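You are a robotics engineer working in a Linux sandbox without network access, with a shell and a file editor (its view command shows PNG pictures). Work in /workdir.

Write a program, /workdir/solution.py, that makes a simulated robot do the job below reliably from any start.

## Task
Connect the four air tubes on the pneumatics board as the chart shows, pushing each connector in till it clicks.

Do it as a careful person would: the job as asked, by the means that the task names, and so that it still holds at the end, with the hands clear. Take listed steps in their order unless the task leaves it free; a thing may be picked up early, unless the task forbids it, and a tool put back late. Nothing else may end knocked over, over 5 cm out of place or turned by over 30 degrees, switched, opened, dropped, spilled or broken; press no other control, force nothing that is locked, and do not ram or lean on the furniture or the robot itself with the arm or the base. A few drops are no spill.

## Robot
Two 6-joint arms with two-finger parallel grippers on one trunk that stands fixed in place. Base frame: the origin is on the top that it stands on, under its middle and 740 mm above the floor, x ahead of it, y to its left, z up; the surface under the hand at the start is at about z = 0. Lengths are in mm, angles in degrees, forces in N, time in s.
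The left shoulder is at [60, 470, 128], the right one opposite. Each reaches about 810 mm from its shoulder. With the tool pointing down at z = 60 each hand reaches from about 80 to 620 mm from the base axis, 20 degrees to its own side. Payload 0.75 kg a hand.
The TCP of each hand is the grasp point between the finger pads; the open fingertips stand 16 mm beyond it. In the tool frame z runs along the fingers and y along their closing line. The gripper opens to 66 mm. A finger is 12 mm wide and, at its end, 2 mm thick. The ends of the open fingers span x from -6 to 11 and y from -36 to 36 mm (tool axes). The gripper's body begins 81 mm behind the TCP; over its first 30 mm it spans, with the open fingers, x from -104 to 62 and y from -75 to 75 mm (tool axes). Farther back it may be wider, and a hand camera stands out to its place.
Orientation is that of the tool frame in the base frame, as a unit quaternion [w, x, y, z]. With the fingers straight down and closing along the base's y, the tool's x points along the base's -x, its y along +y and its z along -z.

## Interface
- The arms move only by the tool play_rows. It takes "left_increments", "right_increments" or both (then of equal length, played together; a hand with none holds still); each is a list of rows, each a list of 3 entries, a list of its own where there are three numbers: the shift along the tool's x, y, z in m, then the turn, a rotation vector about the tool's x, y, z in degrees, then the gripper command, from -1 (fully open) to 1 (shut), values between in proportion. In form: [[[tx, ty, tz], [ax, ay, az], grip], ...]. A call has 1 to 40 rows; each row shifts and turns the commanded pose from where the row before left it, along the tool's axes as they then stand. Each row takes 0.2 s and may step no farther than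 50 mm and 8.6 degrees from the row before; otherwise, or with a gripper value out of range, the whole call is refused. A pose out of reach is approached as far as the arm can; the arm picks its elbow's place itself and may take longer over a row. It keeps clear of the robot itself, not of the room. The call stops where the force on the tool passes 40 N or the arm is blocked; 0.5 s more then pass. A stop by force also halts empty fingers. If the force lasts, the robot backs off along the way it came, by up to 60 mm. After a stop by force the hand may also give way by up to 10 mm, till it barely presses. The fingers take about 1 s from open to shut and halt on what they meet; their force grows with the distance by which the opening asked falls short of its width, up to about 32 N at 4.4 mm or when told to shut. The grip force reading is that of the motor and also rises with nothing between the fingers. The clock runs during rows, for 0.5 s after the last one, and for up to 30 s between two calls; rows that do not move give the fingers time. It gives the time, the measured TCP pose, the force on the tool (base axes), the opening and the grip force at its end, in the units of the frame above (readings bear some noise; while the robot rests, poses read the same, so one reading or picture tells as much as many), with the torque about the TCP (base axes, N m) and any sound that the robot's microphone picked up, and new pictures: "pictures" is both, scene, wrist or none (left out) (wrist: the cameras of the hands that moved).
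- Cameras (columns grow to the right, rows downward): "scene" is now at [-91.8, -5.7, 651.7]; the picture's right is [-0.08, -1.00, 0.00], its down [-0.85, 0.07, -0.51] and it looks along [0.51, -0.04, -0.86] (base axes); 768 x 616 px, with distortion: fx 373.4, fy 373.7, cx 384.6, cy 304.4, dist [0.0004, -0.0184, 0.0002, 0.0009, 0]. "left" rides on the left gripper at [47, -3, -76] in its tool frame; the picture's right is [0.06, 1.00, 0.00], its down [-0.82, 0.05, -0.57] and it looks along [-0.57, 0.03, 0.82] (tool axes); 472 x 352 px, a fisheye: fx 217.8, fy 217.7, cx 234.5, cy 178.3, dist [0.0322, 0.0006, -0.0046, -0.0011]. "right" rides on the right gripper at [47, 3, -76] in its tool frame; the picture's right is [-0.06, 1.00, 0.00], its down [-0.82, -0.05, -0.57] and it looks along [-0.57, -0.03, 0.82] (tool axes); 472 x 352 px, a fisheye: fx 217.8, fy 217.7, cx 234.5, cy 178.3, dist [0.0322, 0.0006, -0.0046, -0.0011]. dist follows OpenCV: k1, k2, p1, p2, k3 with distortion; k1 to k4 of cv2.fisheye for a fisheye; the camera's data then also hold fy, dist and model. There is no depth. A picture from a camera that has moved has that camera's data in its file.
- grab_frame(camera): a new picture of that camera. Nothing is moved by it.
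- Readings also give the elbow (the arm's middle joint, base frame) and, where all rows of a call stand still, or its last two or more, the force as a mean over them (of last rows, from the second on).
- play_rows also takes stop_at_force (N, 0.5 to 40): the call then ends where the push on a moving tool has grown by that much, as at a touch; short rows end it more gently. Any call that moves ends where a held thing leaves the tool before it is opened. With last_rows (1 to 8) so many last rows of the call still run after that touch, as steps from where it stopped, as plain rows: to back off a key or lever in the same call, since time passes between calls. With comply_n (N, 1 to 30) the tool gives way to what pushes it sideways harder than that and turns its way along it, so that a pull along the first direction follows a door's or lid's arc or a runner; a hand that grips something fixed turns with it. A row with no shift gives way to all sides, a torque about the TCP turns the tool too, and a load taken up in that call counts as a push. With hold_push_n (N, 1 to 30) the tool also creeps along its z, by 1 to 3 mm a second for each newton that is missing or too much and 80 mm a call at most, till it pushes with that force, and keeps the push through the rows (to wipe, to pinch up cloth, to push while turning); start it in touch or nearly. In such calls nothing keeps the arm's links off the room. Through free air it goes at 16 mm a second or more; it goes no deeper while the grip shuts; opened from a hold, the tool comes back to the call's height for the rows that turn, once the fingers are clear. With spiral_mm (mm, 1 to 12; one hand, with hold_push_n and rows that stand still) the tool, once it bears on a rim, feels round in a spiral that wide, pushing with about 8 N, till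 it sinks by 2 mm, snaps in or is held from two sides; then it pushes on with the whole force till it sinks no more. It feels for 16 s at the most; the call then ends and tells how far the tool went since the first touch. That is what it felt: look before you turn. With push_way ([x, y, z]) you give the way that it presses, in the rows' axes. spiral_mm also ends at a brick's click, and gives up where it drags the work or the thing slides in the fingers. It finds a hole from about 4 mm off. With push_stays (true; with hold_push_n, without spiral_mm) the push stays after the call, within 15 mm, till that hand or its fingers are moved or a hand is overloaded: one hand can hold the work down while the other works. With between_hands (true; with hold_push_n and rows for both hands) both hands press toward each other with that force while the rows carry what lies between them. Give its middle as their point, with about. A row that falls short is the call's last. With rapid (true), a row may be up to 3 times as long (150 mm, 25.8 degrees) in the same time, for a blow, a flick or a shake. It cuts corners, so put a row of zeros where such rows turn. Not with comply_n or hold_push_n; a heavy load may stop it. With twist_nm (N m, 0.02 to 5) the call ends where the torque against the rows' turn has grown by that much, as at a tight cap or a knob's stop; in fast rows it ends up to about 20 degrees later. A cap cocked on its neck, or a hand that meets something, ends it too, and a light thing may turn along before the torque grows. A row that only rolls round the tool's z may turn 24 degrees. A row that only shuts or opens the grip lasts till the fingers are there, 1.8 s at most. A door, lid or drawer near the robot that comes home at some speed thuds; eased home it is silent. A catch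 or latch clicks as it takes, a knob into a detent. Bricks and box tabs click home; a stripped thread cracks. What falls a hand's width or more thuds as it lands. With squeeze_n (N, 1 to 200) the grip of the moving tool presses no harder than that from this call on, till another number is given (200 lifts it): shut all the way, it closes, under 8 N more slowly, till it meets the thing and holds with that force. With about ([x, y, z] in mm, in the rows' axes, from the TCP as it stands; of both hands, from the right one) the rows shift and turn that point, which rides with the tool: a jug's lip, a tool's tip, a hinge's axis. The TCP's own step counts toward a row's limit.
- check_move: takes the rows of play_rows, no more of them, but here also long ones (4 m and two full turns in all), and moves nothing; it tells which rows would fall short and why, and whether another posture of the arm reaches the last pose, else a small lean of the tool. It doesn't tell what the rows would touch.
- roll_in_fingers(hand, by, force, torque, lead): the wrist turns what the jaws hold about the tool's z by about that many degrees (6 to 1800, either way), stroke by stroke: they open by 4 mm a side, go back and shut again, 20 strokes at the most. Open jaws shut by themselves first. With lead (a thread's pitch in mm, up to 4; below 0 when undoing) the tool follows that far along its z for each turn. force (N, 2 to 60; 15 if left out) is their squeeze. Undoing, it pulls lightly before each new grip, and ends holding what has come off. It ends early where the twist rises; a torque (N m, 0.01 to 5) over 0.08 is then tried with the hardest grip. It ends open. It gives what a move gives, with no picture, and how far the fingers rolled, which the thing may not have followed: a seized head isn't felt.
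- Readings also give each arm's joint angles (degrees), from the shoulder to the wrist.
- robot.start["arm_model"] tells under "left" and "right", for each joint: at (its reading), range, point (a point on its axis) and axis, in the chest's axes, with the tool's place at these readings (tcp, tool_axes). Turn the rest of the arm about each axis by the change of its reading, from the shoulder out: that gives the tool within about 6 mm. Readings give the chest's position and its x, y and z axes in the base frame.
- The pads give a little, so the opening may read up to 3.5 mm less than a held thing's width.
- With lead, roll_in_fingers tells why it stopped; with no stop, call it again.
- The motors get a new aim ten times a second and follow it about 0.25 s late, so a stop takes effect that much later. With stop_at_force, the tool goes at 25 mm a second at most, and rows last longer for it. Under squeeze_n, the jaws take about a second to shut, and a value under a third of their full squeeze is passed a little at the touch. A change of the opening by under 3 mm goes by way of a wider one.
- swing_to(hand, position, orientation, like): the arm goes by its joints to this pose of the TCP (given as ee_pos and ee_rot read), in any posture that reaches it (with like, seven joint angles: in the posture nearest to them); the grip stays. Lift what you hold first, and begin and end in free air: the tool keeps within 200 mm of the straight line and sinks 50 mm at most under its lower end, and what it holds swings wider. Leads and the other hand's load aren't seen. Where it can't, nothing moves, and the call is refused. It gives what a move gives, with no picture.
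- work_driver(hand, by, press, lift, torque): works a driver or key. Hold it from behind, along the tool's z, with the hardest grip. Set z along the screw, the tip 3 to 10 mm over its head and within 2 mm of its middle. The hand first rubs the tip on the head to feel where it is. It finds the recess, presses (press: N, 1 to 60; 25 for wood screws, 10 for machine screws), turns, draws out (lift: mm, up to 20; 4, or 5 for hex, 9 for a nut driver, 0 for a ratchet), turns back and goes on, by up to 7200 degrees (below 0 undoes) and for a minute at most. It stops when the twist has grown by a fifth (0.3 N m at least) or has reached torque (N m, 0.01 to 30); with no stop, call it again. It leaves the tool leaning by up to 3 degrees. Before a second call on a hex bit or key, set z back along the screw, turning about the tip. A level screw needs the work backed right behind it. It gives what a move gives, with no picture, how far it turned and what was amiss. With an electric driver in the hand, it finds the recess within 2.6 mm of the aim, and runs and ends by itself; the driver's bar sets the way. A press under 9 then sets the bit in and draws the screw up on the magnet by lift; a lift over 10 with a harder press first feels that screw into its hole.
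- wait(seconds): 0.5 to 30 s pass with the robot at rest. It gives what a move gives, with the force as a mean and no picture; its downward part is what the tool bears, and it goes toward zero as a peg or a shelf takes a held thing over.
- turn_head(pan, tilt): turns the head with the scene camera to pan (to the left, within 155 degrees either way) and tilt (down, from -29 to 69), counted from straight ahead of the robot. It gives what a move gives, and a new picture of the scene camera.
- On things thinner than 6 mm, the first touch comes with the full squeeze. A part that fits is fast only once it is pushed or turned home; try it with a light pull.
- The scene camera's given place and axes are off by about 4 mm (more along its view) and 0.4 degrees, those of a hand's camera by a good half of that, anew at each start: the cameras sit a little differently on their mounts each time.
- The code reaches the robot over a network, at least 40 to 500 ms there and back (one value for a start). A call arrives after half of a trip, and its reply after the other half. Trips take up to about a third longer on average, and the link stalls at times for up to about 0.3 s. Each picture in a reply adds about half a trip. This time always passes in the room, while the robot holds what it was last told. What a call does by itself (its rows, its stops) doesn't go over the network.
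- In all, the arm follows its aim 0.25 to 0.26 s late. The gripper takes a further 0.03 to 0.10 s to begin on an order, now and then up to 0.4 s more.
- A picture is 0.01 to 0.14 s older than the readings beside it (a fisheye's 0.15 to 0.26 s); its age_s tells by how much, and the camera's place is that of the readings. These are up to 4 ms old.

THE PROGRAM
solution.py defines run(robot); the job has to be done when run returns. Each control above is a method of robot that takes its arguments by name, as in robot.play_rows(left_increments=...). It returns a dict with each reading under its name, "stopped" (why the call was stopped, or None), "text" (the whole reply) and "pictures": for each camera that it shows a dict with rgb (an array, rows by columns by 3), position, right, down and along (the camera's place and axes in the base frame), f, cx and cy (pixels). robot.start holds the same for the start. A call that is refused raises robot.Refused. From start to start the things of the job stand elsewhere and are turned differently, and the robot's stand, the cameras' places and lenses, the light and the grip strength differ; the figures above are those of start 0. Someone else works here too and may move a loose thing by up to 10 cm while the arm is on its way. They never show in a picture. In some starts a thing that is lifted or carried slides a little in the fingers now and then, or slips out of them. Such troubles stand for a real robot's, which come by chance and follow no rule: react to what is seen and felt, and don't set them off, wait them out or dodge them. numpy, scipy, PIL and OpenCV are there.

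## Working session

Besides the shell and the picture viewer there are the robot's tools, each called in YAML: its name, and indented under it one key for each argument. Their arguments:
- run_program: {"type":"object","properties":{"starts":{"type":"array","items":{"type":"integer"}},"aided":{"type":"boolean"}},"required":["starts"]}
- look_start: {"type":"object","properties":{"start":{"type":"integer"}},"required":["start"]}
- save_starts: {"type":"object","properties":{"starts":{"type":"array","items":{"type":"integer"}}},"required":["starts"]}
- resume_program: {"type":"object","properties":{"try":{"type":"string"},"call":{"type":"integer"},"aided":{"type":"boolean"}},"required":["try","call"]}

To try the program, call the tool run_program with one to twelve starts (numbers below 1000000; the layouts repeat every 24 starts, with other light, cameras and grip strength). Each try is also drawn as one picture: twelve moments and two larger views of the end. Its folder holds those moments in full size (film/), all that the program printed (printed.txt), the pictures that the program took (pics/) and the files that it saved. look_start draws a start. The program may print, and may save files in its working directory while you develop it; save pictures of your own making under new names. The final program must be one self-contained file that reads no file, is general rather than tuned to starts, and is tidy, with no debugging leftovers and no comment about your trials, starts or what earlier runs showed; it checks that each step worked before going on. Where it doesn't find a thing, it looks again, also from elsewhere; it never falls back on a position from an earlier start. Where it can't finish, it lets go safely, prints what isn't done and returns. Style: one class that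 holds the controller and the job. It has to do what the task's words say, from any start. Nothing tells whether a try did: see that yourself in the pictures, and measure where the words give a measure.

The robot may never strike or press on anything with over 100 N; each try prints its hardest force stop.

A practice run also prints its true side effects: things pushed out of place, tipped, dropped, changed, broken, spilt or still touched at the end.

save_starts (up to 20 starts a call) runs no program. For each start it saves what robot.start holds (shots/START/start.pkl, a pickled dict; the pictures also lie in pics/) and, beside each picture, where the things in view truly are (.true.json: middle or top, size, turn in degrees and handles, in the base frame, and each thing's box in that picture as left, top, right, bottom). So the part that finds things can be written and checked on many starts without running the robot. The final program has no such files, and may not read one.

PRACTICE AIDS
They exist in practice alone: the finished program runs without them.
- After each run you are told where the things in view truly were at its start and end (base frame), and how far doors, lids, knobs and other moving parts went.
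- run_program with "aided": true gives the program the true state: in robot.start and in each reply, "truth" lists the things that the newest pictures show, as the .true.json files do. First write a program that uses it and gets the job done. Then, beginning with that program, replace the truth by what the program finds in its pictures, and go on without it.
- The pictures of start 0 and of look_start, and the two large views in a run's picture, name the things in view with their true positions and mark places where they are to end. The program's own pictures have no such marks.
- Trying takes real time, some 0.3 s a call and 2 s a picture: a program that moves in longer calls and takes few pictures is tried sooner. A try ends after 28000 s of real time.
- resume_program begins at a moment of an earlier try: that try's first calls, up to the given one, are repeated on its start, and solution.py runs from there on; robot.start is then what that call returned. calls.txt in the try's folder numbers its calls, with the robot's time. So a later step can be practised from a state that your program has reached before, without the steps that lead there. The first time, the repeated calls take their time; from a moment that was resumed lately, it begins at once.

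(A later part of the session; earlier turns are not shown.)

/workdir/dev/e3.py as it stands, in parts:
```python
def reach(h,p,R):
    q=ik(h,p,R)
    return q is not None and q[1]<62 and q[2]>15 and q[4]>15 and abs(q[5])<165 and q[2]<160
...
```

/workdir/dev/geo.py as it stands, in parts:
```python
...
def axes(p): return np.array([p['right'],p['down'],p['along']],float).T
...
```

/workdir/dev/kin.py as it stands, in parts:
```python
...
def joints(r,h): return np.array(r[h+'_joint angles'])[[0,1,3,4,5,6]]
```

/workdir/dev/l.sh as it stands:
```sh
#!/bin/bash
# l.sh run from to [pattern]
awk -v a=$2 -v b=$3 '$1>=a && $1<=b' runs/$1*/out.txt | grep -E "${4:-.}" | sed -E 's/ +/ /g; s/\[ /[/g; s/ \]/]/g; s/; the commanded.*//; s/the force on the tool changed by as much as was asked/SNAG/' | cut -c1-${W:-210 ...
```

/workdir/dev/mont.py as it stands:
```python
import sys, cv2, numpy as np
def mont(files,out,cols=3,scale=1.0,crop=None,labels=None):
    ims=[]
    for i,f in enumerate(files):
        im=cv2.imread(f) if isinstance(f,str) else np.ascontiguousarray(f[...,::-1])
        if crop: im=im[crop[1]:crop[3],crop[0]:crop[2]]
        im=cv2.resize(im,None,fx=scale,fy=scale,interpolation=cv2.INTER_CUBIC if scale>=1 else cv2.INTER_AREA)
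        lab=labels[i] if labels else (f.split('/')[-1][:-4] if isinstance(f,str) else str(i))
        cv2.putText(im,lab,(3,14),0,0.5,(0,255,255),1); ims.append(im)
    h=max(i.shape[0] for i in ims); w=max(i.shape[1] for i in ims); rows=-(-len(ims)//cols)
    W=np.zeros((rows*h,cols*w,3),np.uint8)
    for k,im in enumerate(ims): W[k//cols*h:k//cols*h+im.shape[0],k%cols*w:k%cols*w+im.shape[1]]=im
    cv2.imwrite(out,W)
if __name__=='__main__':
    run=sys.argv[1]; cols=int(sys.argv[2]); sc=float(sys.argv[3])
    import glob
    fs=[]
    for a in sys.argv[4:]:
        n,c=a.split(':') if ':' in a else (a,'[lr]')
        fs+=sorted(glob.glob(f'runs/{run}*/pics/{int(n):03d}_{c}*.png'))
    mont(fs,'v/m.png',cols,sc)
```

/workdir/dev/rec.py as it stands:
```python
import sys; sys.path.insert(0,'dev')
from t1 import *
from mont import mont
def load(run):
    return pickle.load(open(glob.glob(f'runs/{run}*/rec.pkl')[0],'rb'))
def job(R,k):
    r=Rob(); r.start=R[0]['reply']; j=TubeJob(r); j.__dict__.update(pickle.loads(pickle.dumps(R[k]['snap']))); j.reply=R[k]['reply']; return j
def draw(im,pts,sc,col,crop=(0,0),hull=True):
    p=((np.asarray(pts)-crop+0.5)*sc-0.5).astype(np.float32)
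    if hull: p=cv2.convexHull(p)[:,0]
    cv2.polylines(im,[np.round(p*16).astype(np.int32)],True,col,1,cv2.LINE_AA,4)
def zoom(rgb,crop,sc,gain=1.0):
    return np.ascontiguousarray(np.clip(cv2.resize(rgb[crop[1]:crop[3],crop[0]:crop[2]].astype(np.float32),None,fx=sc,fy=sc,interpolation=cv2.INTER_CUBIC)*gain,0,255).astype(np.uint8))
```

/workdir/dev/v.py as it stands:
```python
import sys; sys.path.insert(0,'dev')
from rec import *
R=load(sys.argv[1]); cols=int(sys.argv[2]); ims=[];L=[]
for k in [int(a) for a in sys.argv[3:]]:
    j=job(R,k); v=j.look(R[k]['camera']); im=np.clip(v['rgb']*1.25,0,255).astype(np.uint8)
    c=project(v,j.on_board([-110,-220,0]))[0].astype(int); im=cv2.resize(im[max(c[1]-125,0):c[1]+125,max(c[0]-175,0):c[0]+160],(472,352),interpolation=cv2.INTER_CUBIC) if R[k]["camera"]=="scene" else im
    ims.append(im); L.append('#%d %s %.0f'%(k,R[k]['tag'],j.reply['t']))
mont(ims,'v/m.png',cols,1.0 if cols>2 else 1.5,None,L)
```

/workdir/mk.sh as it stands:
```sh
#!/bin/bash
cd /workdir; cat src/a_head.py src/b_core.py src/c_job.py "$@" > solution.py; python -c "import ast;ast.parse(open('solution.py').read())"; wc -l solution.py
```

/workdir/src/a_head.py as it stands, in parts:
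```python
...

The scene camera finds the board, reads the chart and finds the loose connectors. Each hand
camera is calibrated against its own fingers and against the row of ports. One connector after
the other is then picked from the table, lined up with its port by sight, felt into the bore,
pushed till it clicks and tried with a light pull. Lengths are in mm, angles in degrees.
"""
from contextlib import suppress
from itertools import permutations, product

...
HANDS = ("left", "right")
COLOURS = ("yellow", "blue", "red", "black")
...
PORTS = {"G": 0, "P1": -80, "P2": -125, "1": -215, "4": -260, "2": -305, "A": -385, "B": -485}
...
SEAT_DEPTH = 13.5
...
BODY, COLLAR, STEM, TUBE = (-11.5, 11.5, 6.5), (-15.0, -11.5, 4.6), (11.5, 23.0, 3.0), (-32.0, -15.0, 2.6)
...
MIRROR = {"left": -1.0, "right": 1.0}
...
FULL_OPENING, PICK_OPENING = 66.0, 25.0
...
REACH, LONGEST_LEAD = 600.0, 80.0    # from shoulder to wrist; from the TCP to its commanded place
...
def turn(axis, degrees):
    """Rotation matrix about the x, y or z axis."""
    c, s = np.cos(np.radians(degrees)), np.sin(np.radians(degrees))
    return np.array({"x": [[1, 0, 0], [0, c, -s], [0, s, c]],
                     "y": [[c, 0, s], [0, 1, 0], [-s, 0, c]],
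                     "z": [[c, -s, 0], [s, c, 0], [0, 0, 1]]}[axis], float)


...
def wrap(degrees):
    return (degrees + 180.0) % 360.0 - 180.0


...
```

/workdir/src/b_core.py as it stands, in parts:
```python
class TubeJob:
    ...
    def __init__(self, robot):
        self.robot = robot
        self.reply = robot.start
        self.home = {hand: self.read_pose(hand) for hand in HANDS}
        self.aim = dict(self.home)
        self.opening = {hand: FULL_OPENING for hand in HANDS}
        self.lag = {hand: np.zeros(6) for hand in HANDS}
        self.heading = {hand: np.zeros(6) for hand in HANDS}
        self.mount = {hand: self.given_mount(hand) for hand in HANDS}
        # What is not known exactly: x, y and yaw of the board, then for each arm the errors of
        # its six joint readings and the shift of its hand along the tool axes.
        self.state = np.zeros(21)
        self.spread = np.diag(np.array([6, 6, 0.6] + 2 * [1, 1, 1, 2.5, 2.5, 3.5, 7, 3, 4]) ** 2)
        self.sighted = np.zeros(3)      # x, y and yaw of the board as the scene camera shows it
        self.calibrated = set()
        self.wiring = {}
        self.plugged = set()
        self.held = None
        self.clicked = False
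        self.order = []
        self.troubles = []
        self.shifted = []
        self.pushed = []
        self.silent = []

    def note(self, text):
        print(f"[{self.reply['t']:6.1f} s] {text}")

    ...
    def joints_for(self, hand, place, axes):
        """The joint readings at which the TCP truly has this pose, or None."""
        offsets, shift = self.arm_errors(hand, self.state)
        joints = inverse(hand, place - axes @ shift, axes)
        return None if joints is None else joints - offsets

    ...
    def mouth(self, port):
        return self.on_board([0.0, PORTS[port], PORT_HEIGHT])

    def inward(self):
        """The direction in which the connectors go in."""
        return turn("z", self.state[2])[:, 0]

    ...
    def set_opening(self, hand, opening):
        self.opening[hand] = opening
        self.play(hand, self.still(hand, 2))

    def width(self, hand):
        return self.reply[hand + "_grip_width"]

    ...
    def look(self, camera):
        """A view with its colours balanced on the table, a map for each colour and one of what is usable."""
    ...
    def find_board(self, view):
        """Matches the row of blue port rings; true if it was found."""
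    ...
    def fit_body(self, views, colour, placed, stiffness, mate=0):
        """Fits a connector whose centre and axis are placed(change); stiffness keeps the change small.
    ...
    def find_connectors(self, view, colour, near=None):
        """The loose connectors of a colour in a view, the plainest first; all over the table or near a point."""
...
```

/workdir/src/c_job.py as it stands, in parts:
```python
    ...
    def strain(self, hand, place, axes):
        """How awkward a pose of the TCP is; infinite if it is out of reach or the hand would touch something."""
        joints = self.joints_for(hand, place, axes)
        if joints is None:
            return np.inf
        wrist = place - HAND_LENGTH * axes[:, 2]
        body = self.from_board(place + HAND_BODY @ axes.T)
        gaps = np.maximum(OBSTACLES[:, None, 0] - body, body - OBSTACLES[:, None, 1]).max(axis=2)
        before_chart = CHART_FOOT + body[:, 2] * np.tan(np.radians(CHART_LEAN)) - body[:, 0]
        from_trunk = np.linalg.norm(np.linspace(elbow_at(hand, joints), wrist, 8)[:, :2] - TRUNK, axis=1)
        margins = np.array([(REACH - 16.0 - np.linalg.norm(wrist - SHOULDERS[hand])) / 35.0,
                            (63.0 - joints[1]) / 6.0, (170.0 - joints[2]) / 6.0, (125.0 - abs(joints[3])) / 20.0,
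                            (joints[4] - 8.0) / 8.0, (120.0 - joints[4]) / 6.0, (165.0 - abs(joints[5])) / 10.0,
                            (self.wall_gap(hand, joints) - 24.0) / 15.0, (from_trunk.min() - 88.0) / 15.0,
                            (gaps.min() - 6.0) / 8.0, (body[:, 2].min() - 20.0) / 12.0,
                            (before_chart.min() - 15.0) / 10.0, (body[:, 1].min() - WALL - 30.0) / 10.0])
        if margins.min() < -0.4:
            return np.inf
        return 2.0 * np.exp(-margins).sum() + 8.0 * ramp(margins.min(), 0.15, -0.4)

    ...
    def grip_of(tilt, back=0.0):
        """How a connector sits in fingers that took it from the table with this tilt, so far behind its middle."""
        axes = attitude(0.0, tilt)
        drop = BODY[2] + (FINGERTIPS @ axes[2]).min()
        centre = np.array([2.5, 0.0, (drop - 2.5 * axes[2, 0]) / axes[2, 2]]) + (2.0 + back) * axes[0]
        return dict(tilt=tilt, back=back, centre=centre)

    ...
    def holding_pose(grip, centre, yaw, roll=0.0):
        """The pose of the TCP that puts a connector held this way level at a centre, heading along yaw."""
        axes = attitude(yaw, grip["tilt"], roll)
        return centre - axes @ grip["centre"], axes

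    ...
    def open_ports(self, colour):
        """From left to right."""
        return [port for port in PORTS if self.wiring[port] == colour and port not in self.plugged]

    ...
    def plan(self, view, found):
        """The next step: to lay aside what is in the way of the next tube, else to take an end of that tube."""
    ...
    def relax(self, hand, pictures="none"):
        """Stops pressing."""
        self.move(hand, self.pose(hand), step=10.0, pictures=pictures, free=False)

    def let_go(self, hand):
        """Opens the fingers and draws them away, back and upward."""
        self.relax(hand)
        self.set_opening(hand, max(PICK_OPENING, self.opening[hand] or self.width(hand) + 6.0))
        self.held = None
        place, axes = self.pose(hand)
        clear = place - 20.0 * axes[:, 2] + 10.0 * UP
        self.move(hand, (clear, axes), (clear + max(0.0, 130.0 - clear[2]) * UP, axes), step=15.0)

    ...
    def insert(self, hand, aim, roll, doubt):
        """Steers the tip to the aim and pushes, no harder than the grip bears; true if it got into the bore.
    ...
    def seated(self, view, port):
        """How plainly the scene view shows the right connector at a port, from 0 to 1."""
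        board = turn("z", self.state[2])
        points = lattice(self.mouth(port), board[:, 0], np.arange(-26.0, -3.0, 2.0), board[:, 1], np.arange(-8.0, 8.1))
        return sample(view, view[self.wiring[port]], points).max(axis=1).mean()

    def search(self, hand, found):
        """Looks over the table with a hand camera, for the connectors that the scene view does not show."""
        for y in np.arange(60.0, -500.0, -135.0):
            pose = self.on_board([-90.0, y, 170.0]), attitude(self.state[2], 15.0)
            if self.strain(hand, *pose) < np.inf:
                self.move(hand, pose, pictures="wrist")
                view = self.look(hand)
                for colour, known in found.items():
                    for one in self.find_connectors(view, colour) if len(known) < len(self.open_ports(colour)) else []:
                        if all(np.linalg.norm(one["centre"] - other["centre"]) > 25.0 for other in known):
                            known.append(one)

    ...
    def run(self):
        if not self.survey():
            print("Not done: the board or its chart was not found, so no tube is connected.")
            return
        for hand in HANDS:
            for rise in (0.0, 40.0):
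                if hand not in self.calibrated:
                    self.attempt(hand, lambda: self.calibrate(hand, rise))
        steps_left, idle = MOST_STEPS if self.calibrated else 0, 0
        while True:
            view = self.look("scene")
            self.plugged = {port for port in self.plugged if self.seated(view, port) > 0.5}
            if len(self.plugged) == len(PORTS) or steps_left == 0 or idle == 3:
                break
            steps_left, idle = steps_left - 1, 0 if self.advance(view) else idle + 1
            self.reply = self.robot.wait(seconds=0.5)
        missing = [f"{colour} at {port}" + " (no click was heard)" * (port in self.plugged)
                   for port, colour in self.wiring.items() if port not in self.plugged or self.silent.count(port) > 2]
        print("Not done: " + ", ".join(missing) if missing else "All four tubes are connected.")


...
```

```bash
cd /workdir; W=200 dev/l.sh 034_start130 150 330 "PLAN|NOTE|spot|landed"; echo; W=200 dev/l.sh 034_start136 0 900 "PLAN|NOTE|landed"; python dev/v.py 034_start136 4 $(grep PLAN runs/034_start136/out.txt | sed -E 's/.*#([0-9]+) PLAN.*/\1/')
```

```text
 152.1 NOTE yellow connector clicked into port P1
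 157.2 #20 PLAN red [249. 72.1] yaw 35 sc 0.99 clut 0.23 cost 7.1 2 left 30.0 ASIDE yelblaredblu 
 157.2 landed red [44.6 3.9] yaw 35 aim [-216. 15.]
 178.7 spot [210.5 18.3 6.5]
 196.9 NOTE red connector laid down at a better place
 202.8 #25 PLAN yellow [139.5 52.7] yaw 132 sc 0.97 clut 0.18 cost 2.1 G left 30.0 yelblaredblu 
 208.9 NOTE the left arm stopped: out of reach
 219.3 #26 PLAN yellow [139.5 52.7] yaw 132 sc 0.97 clut 0.18 cost 4.4 G left 22.0 yelblaredblu 
 224.2 NOTE the left arm stopped: out of reach
 233.6 #27 PLAN yellow [139.5 52.7] yaw 132 sc 0.97 clut 0.18 cost 6.9 G left 14.0 yelblaredblu 
 238.5 NOTE the left arm stopped: out of reach
 247.9 #28 PLAN yellow [139.5 52.7] yaw 132 sc 0.97 clut 0.19 cost 9.2 G left 38.0 yelblaredblu 
 254.1 NOTE the left arm stopped: out of reach
 264.5 #29 PLAN yellow [139.5 52.7] yaw 132 sc 0.97 clut 0.20 cost 10.9 G right 30.0 yelblaredblu 
 328.9 NOTE yellow connector clicked into port G

 28.3 #8 PLAN blue [343. 71.7] yaw -8 sc 0.98 clut 0.14 cost 6.0 P2 left 30.0 ASIDE yelblaredblu 
 68.8 NOTE blue connector laid down at a better place
 74.4 #13 PLAN blue [277.9 23.7] yaw 13 sc 0.98 clut 0.23 cost 7.8 P2 left 30.0 ASIDE yelblaredblu 
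 116.4 NOTE blue connector laid down at a better place
 122.5 #18 PLAN yellow [340.6 -122.4] yaw -23 sc 0.96 clut 0.00 cost 4.6 G left 38.0 yelblaredblu L[266. -18.]
 195.3 NOTE yellow connector clicked into port G
 200.6 #25 PLAN red [291.5 136.8] yaw 58 sc 0.96 clut 0.70 cost 7.1 2 left 30.0 ASIDE yelblaredblu 
 200.6 landed red [25.3 154.3] yaw 58 aim [-153. -124.]
 240.4 NOTE red connector laid down at a better place
 246.4 #30 PLAN yellow [205.1 -33.3] yaw -76 sc 0.97 clut 0.56 cost 2.7 P1 left 30.0 yelblaredblu 
 308.5 NOTE yellow connector clicked into port P1
 314.1 #37 PLAN black [366.3 -295.5] yaw -19 sc 0.92 clut 0.00 cost 2.0 A right 30.0 blaredblu L[235. -153.]
 405.3 NOTE black connector clicked into port A
 409.4 #47 PLAN black [244.5 -182.7] yaw 74 sc 0.97 clut 0.00 cost 1.7 4 right 22.0 blaredblu 
 409.4 landed black [9.7 -29.4] yaw 74 aim [-183. -261.]
 468.3 NOTE the connector has turned too far in the fingers
 490.1 #57 PLAN black [267.1 -154.2] yaw 50 sc 0.97 clut 0.00 cost 1.3 4 right 22.0 blaredblu 
 572.3 NOTE black connector clicked into port 4
 576.3 #67 PLAN red [307.5 -44.7] yaw -73 sc 0.95 clut 0.41 cost 10.5 B right 6.0 redblu L[294. -252.]
 648.8 NOTE red connector clicked into port B
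 652.9 #74 PLAN red [258.7 -179.4] yaw 135 sc 0.91 clut 0.99 cost 3.3 2 right 30.0 redblu 
 652.9 landed red [-35.2 72.6] yaw 135 aim [-125. -360.]
 715.0 NOTE red connector clicked into port 2
 719.0 #81 PLAN blue [208.1 18.6] yaw 2 sc 0.97 clut 0.10 cost 3.4 1 right 30.0 blu L[203. -12.]
 794.2 NOTE blue connector clicked into port 1
 798.7 #88 PLAN blue [180. -9.3] yaw 102 sc 0.97 clut 0.08 cost 1.6 P2 right 30.0 blu 
 798.7 landed blue [-22.6 2.7] yaw 102 aim [-215. -120.]
 878.2 NOTE blue connector clicked into port P2
```

View /workdir/v/m.png

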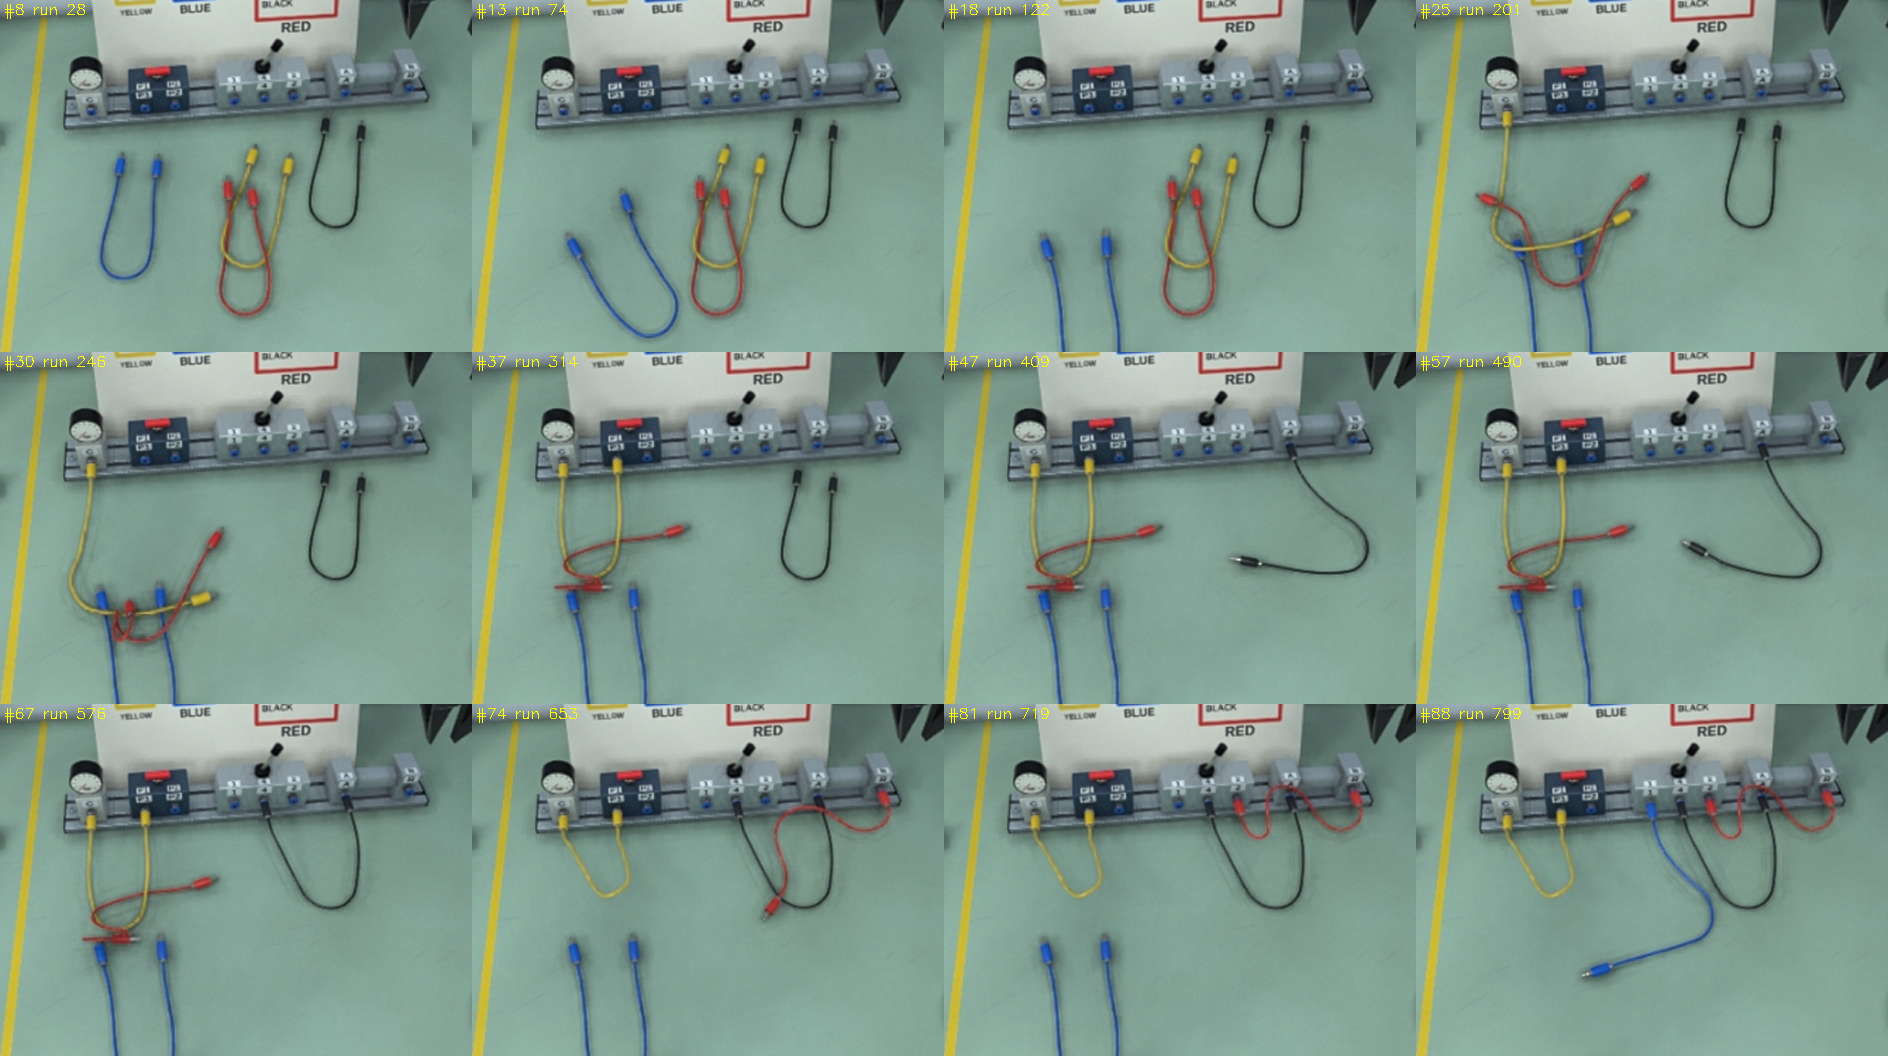

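```bash
cd /workdir && cat dev/c3.py; python dev/c3.py 034_start130 200 226 | cut -c1-200; python - <<'E'
import sys; sys.path.insert(0,'dev')
from rec import *
R=load('034_start130'); j=job(R,25)
print(R[0]['reply']['arm_model']['left'].keys() if 'arm_model' in R[0]['reply'] else R[0]['reply'].keys())
E
```

```text
import sys; sys.path.insert(0,'dev')
from rec import *
P=pickle.load(open(glob.glob(f'runs/{sys.argv[1]}*/plays.pkl')[0],'rb'))
for t,h,st,cmd,q,F,lag,hd,w in P:
    if float(sys.argv[2])<=t<=float(sys.argv[3]): print('%.1f'%t,st[0][:6],st[1][:7],np.round(forward(h,q)[0],1),np.round(q,1),'d',np.round(cmd-q,1) if cmd is not None else None,np.round(F),w)
201.6 move park [395.4 469.4 270.4] [-0.4 -4.6 87.3  0.8 96.6 -0.5] d [ 0.   0.4 -0.6 -0.   0.1  0.2] [-8. -1. -6.] 25.2
208.9 move locate [219.3 118.  115.9] [ 64.6  24.7  80.4   2.1  99.6 175. ] d [ 0.   0.  -0.  -0.1  0.  -0. ] [-4. 10. -2.] 25.2
209.9 move relax [219.6 116.2 117.1] [ 64.6  24.8  79.9   2.2  99.7 175. ] d [ 0.2 -0.3  0.3 -0.1 -0.2  0.1] [-4. 10. -2.] 25.2
211.0 set_op let_go [219.6 116.  117.1] [ 64.6  24.8  79.9   2.2  99.7 175. ] d [ 0.2 -0.3  0.3 -0.1 -0.2  0.1] [-3.  9. -1.] 25.2
212.8 move let_go [223.4 105.4 143.7] [ 64.7  25.8  73.1   2.3 105.2 175.4] d [ 0.1 -0.1 -0.3 -0.1  0.3 -0.2] [-4.  8. -3.] 25.2
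218.1 move park [390.1 469.5 258.7] [-0.5 -4.3 89.3  0.9 96.8  0.2] d [ 0.3  0.7 -1.8 -1.   0.3 -0.2] [-7. -1. -5.] 25.2
224.2 move locate [172.6  96.2 129.8] [ 71.6  18.2  85.6   3.3  91.2 174.9] d [ 0.  0. -0. -0.  0. -0.] [-3. 10. -3.] 25.2
225.2 move relax [173.8  92.5 132.8] [ 71.8  18.5  84.6   2.9  91.5 175.1] d [ 0.3 -0.1 -0.  -0.5 -0.2 -0.3] [-2.  8. -2.] 25.2
dict_keys(['at', 'range', 'point', 'axis', 'slides', 'tcp', 'tool_axes'])
```

```bash
cd /workdir && cat > dev/t22.py <<'E'
import sys,glob; sys.path.insert(0,'dev')
from rec import *
A=[];D=[]
for d in sorted(glob.glob('runs/027_start52')+glob.glob('runs/03[1-4]*')):
    R=load(d[5:]); j0=job(R,0); j0.sighted=np.zeros(3); j0.find_board(j0.look('scene')); sg=j0.sighted.copy()
    ks=[k for k,x in enumerate(R) if x['camera']=='scene']
    first={}; worst=0
    for k in ks[2:]:
        j=job(R,k); j.sighted=sg; v=j.look('scene'); b=turn('z',j.state[2]); out={}
        for p in j.plugged:
            c=j.mouth(p)+(SEAT_DEPTH-STEM[1])*j.inward()
            ch,sc,cov=j.fit_body([v],j.wiring[p],lambda ch:(c+b[:,:2]@ch,j.inward()),np.array([0.05,0.05]))
            out[p]=ch[0]; first.setdefault(p,ch[0]); D.append((ch[0]-first[p],d[5:],k,p,cov))
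    print(d[5:],' '.join('%5.1f'%out.get(p,99) for p in PORTS))
D.sort(key=lambda x:x[0]); print([(round(x[0],1),)+x[1:4]+(round(x[4],2),) for x in D[:8]]); print(np.std([x[0] for x in D]))
E
python dev/t22.py
```

```text
027_start52  -6.1  -5.1  -2.8  -2.8  -5.0  -4.4  -4.0  -5.0
031_start51  -4.6  -4.7  -2.1  -2.9  -5.0  -5.0  -5.6  -5.7
031_start55  -5.2  -5.2  -3.2  -3.5  -6.7  -5.5  -5.5  -6.3
031_start62  -3.8  -4.0  -2.1  -2.9  -3.5  -4.9  -3.4  -5.0
031_start65  -4.5  -4.4  -2.2  -3.8  -4.2  -5.3  -4.2  -5.7
031_start71  -5.3  -5.6  -2.0  -2.9  -3.4  -5.9  -5.8  -4.6
031_start83  -5.1  -5.7  -3.2  -4.2  -4.9  -5.8  -6.2  -6.6
032_start101  -6.7  -6.8  -3.4  -4.2  -6.7  -6.2  -5.9  -4.7
032_start102  -5.0  -4.9  -2.4  -3.6  -4.4  -4.3  -3.8  -5.9
032_start104  -5.6  -5.3  -2.3  -2.6  -4.7  -4.7  -4.3  -3.7
032_start105  -5.1  -5.6  -2.4  -2.6  -5.4  -4.4  -4.5  -5.0
032_start97  -6.8  -6.2  -3.2  -4.2  -5.9  -6.0  -5.1  -5.0
032_start98  -5.1  -5.5  -2.8  -3.3  -5.6  -5.8  -5.8  -5.9
033_start108  -6.7  -6.6  -3.4  -3.7  -5.8  -5.1  -5.7  -5.4
033_start111  -5.7  -5.5  -2.9  -3.3  -5.7  -5.0  -4.5  -4.4
033_start115  -4.7  -4.9  -2.4  -2.8  -4.2  -4.6  -3.5  -6.1
033_start116  -6.6  -6.2  -4.0  -4.3  -5.8  -6.9  -6.3  -6.4
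033_start117  -6.9  -6.6  -3.4  -3.4  -7.1  -4.7  -4.5  -3.9
033_start118  -6.5  -6.1  -3.2  -3.3  -3.6  -4.7  -3.9  -4.0
033_start120  -4.2  -4.7  -2.5  -3.5  -5.5  -5.1  -5.3  99.0
033_start124  -6.7  -6.4  -3.5  -3.9  -5.1  -5.3  -5.1  -4.2
034_start123  -6.2  -7.1  -3.4  -4.0  -4.4  -6.1  -4.1  -5.3
034_start127  -8.0  -6.5  -3.8  -3.9  -4.4  -4.9  -3.0  -3.8
034_start130  -4.9  -5.3  -1.8  -3.3  -5.6  -5.1  -6.1  -7.0
034_start131  -5.9  -5.9  -3.3  -3.5  -6.6  -4.5  -6.2  -4.9
034_start133  -6.9  -8.2  -3.6  -4.5  -5.5  -4.9  -5.5  -5.3
034_start134  -6.1  -5.8  -3.3  -3.4  -4.3  -5.3  -4.1  -4.4
034_start136  -5.1  -4.8  -2.3  -2.9  -5.1  -4.9  -4.2  -5.4
034_start137  -6.2  -5.6  -2.8  -3.5  -4.6  -5.6  -7.3  -5.5
034_start138  -5.5  -4.8  -2.4  -3.5  -6.3  -5.4  -6.7  -5.1
034_start143  -6.2  -5.4  -3.4  -3.4  -5.4  -5.4  -4.9  -5.0
[(np.float64(-1.5), '033_start116', 75, 'A', np.float64(0.0)), (np.float64(-1.5), '033_start116', 91, 'A', np.float64(0.01)), (np.float64(-1.5), '033_start116', 83, 'A', np.float64(0.0)), (np.float64(-1.2), '033_start116', 53, 'A', np.float64(0.01)), (np.float64(-1.1), '032_start98', 88, '4', np.float64(0.0)), (np.float64(-1.1), '032_start98', 95, '4', np.float64(0.0)), (np.float64(-1.1), '033_start116', 68, 'A', np.float64(0.01)), (np.float64(-1.1), '032_start104', 87, '4', np.float64(0.0))]
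0.24192225746034227
```

```bash
cd /workdir && python - <<'E'
s=open('src/c_job.py').read()
def rep(old,new):
    global s
    assert s.count(old)==1,old
    s=s.replace(old,new)
rep('''        margins = np.array([(REACH - 16.0''','''        twist = joints[0] - MIRROR[hand] * np.degrees(np.arctan2(-axes[0, 1], axes[1, 1]))
        twist += wrap(joints[5] - twist)        # of the last joint, when the hand turns the short way from ahead
        margins = np.array([(REACH - 16.0''')
rep('''(165.0 - abs(joints[5])) / 10.0''','''(165.0 - abs(twist)) / 10.0''')
rep('''        self.relax(hand)
        self.set_opening(hand, max(PICK_OPENING, self.opening[hand] or self.width(hand) + 6.0))
        self.held = None
''','''        self.held = None
        self.relax(hand)
        self.set_opening(hand, max(PICK_OPENING, self.opening[hand] or self.width(hand) + 6.0))
''')
rep('''    def search(self, hand, found):
''','''    def review(self, view):
        """Counts a connector as unplugged again if the scene view no longer shows it where it clicked."""
        board = turn("z", self.state[2])[:, :2]
        for port in sorted(self.plugged):
            centre = self.mouth(port) - 14.0 * self.inward()
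            depth = self.fit_body([view], self.wiring[port], lambda change: (centre + board @ change, self.inward()),
                                  np.full(2, 0.05))[0][0]
            if self.seated(view, port) < 0.5 or depth < self.seats.setdefault(port, depth) - 2.0:
                self.note(f"the {self.wiring[port]} connector has come loose at port {port}")
                self.plugged.remove(port)
                self.seats.pop(port, None)

    def search(self, hand, found):
''')
rep('''            self.plugged = {port for port in self.plugged if self.seated(view, port) > 0.5}
''','''            self.review(view)
''')
open('src/c_job.py','w').write(s)
s=open('src/b_core.py').read()
rep('''        self.wiring = {}
        self.plugged = set()
        self.held = None
        self.clicked = False
        self.order = []
        self.troubles = []
        self.shifted = []
        self.pushed = []
        self.silent = []
''','''        self.wiring = {}                # the colour that belongs in each port
        self.plugged = set()
        self.seats = {}                 # how deep each plugged connector was first seen to sit
        self.held = None
        self.clicked = False
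        self.order = []                 # of the tubes that are left
        self.troubles = []              # steps that went wrong
        self.shifted = []               # a colour for each time that a connector was laid aside
        self.pushed = []                # a port for each time that its connector was taken up again
        self.silent = []                # a port for each full push that brought no click
''')
open('src/b_core.py','w').write(s)
s=open('src/a_head.py').read()
rep('''The scene camera finds the board, reads the chart and finds the loose connectors. Each hand
camera is calibrated against its own fingers and against the row of ports. One connector after
the other is then picked from the table, lined up with its port by sight, felt into the bore,
pushed till it clicks and tried with a light pull. Lengths are in mm, angles in degrees.
''','''The scene camera finds the board, reads the chart and finds the loose connectors. Each hand
camera is calibrated against its own fingers and against the row of ports. Connectors that would
get under another tube are laid aside first. A tube is lifted clear of the others by its first
end, so that its second end comes down within easy reach. Each connector is lined up with its
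port by sight, felt into the bore, pushed till it clicks and tried with a light pull.
Lengths are in mm, angles in degrees.
''')
open('src/a_head.py','w').write(s)
E
./mk.sh dev/dbg.py; cat > dev/t23.py <<'E'
import sys,glob; sys.path.insert(0,'dev')
from rec import *
R=load('034_start130'); j=job(R,25); v=j.look('scene')
found={c:j.find_connectors(v,c) for c in COLOURS if j.open_ports(c)}
p=j.plan(v,found); print(p['colour'],p['hand'],p['grip']['tilt'],p['cost'],p['aside'])
for hand in HANDS:
    for yaw in (-150,-100,0,60,100,132):
        pl,ax=j.holding_pose(j.grip_of(30.),np.array([250.,0,6.5]),yaw); q=j.joints_for(hand,pl,ax)
        print(hand,yaw,None if q is None else np.round(q[[0,5]]),round(j.strain(hand,pl,ax),1),end=' | ')
    print()
R=load('034_start136'); ks=[k for k,x in enumerate(R) if x['camera']=='scene']; seats={}
for k in ks[2:]:
    j=job(R,k); j.seats=seats; n=len(j.plugged); j.review(j.look('scene')); print(k,n,len(j.plugged),end='; ')
E
python dev/t23.py
```

```text
1516 solution.py
yellow right 30.0 5.262776675205709 False
left -150 [  57. -105.] 0.4 | left -100 [ 61. -63.] 0.2 | left 0 [ 81. 100.] 0.2 | left 60 [ 77. 138.] 4.1 | left 100 None inf | left 132 None inf | 
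right -150 [  61. -151.] inf | right -100 None inf | right 0 [78. 92.] 0.2 | right 60 [69. 15.] 0.4 | right 100 [ 59. -71.] 0.2 | right 132 [  55. -101.] 0.2 | 
13 0 0; 18 0 0; 25 1 1; 30 1 1; 37 2 2; 47 3 3; 57 3 3; 67 4 4; 74 5 5; 81 6 6; 88 7 7; 96 8 8; 
```

```bash
cd /workdir && ./mk.sh && awk 'length>120{print FILENAME": "FNR": "length}' solution.py; python -m pyflakes solution.py 2>&1 | head; python - <<'E'
import ast,re
src=open('solution.py').read(); t=ast.parse(src)
names=[n.name for n in ast.walk(t) if isinstance(n,(ast.FunctionDef,ast.ClassDef))]
for n in t.body:
    if isinstance(n,ast.Assign):
        names+=[x.id for x in ast.walk(n.targets[0]) if isinstance(x,ast.Name)]
names+=re.findall(r'self\.(\w+) = ',src)
print('used once:',[n for n in set(names) if len(re.findall(r'\b'+n+r'\b',src))<2])
print([l for l in src.split('\n') if re.search(r'open\(|pickle|truth|debug|trial|TODO|earlier run|imwrite',l)])
E
grep -n "#" solution.py | grep -v -- "-----" | sed -E 's/.*# ?//' | cut -c1-130
```

```text
1426 solution.py
python3.13: No module named pyflakes
used once: ['__init__']
[]
The board, in its own frame: origin on the table under the mouth of port G, x into the ports.
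y of the yellow line and of the wall
lowest and highest corner
rail
blocks
gauge
supply handle
valve lever
the neighbour's things
A connector along its axis, from the middle of its coloured body: start, end, radius.
where the tube is gripped, from the middle of the body
how far a plugged tube hangs out from the ports
a tube held by one end hangs free from this height, so far behind the TCP
The arms.
half its thickness and half its width
friction: degrees to either side
degrees per N m
on the connector's body, behind its collar, to try it
from shoulder to wrist; from the TCP to its commanded place
A finger as the hand camera sees it (tool frame, y from its pad): two corners of its end first.
Where the tip is aimed, from the middle of the ring, at one attempt after the other.
Where a hand stands to calibrate its arm on the ports: x, y, z in the board's frame, yaw, tilt.
What is not known exactly: x, y and yaw of the board, then for each arm the errors of
its six joint readings and the shift of its hand along the tool axes.
x, y and yaw of the board as the scene camera shows it
the colour that belongs in each port
how deep each plugged connector was first seen to sit
of the tubes that are left
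steps that went wrong
a colour for each time that a connector was laid aside
a port for each time that its connector was taken up again
a port for each full push that brought no click
placed so that it shows the board where the hands have found it
shadows stay green
the last six entries: how this one pose strays from the model
of the last joint, when the hand turns the short way from ahead
the waist gives way under a push on a long lever
leaning far back, the upper arm would sweep the wall on its way
keep to this side of the tube's other leg
both are on the table
its dark ends make it look longer, as if its tip were raised
from so near, the connector may hide the ring
the bore leads the way now
on the rim, or on the block beside it
the fingers slide
the tip stands on the rim, and may hide the ring
```

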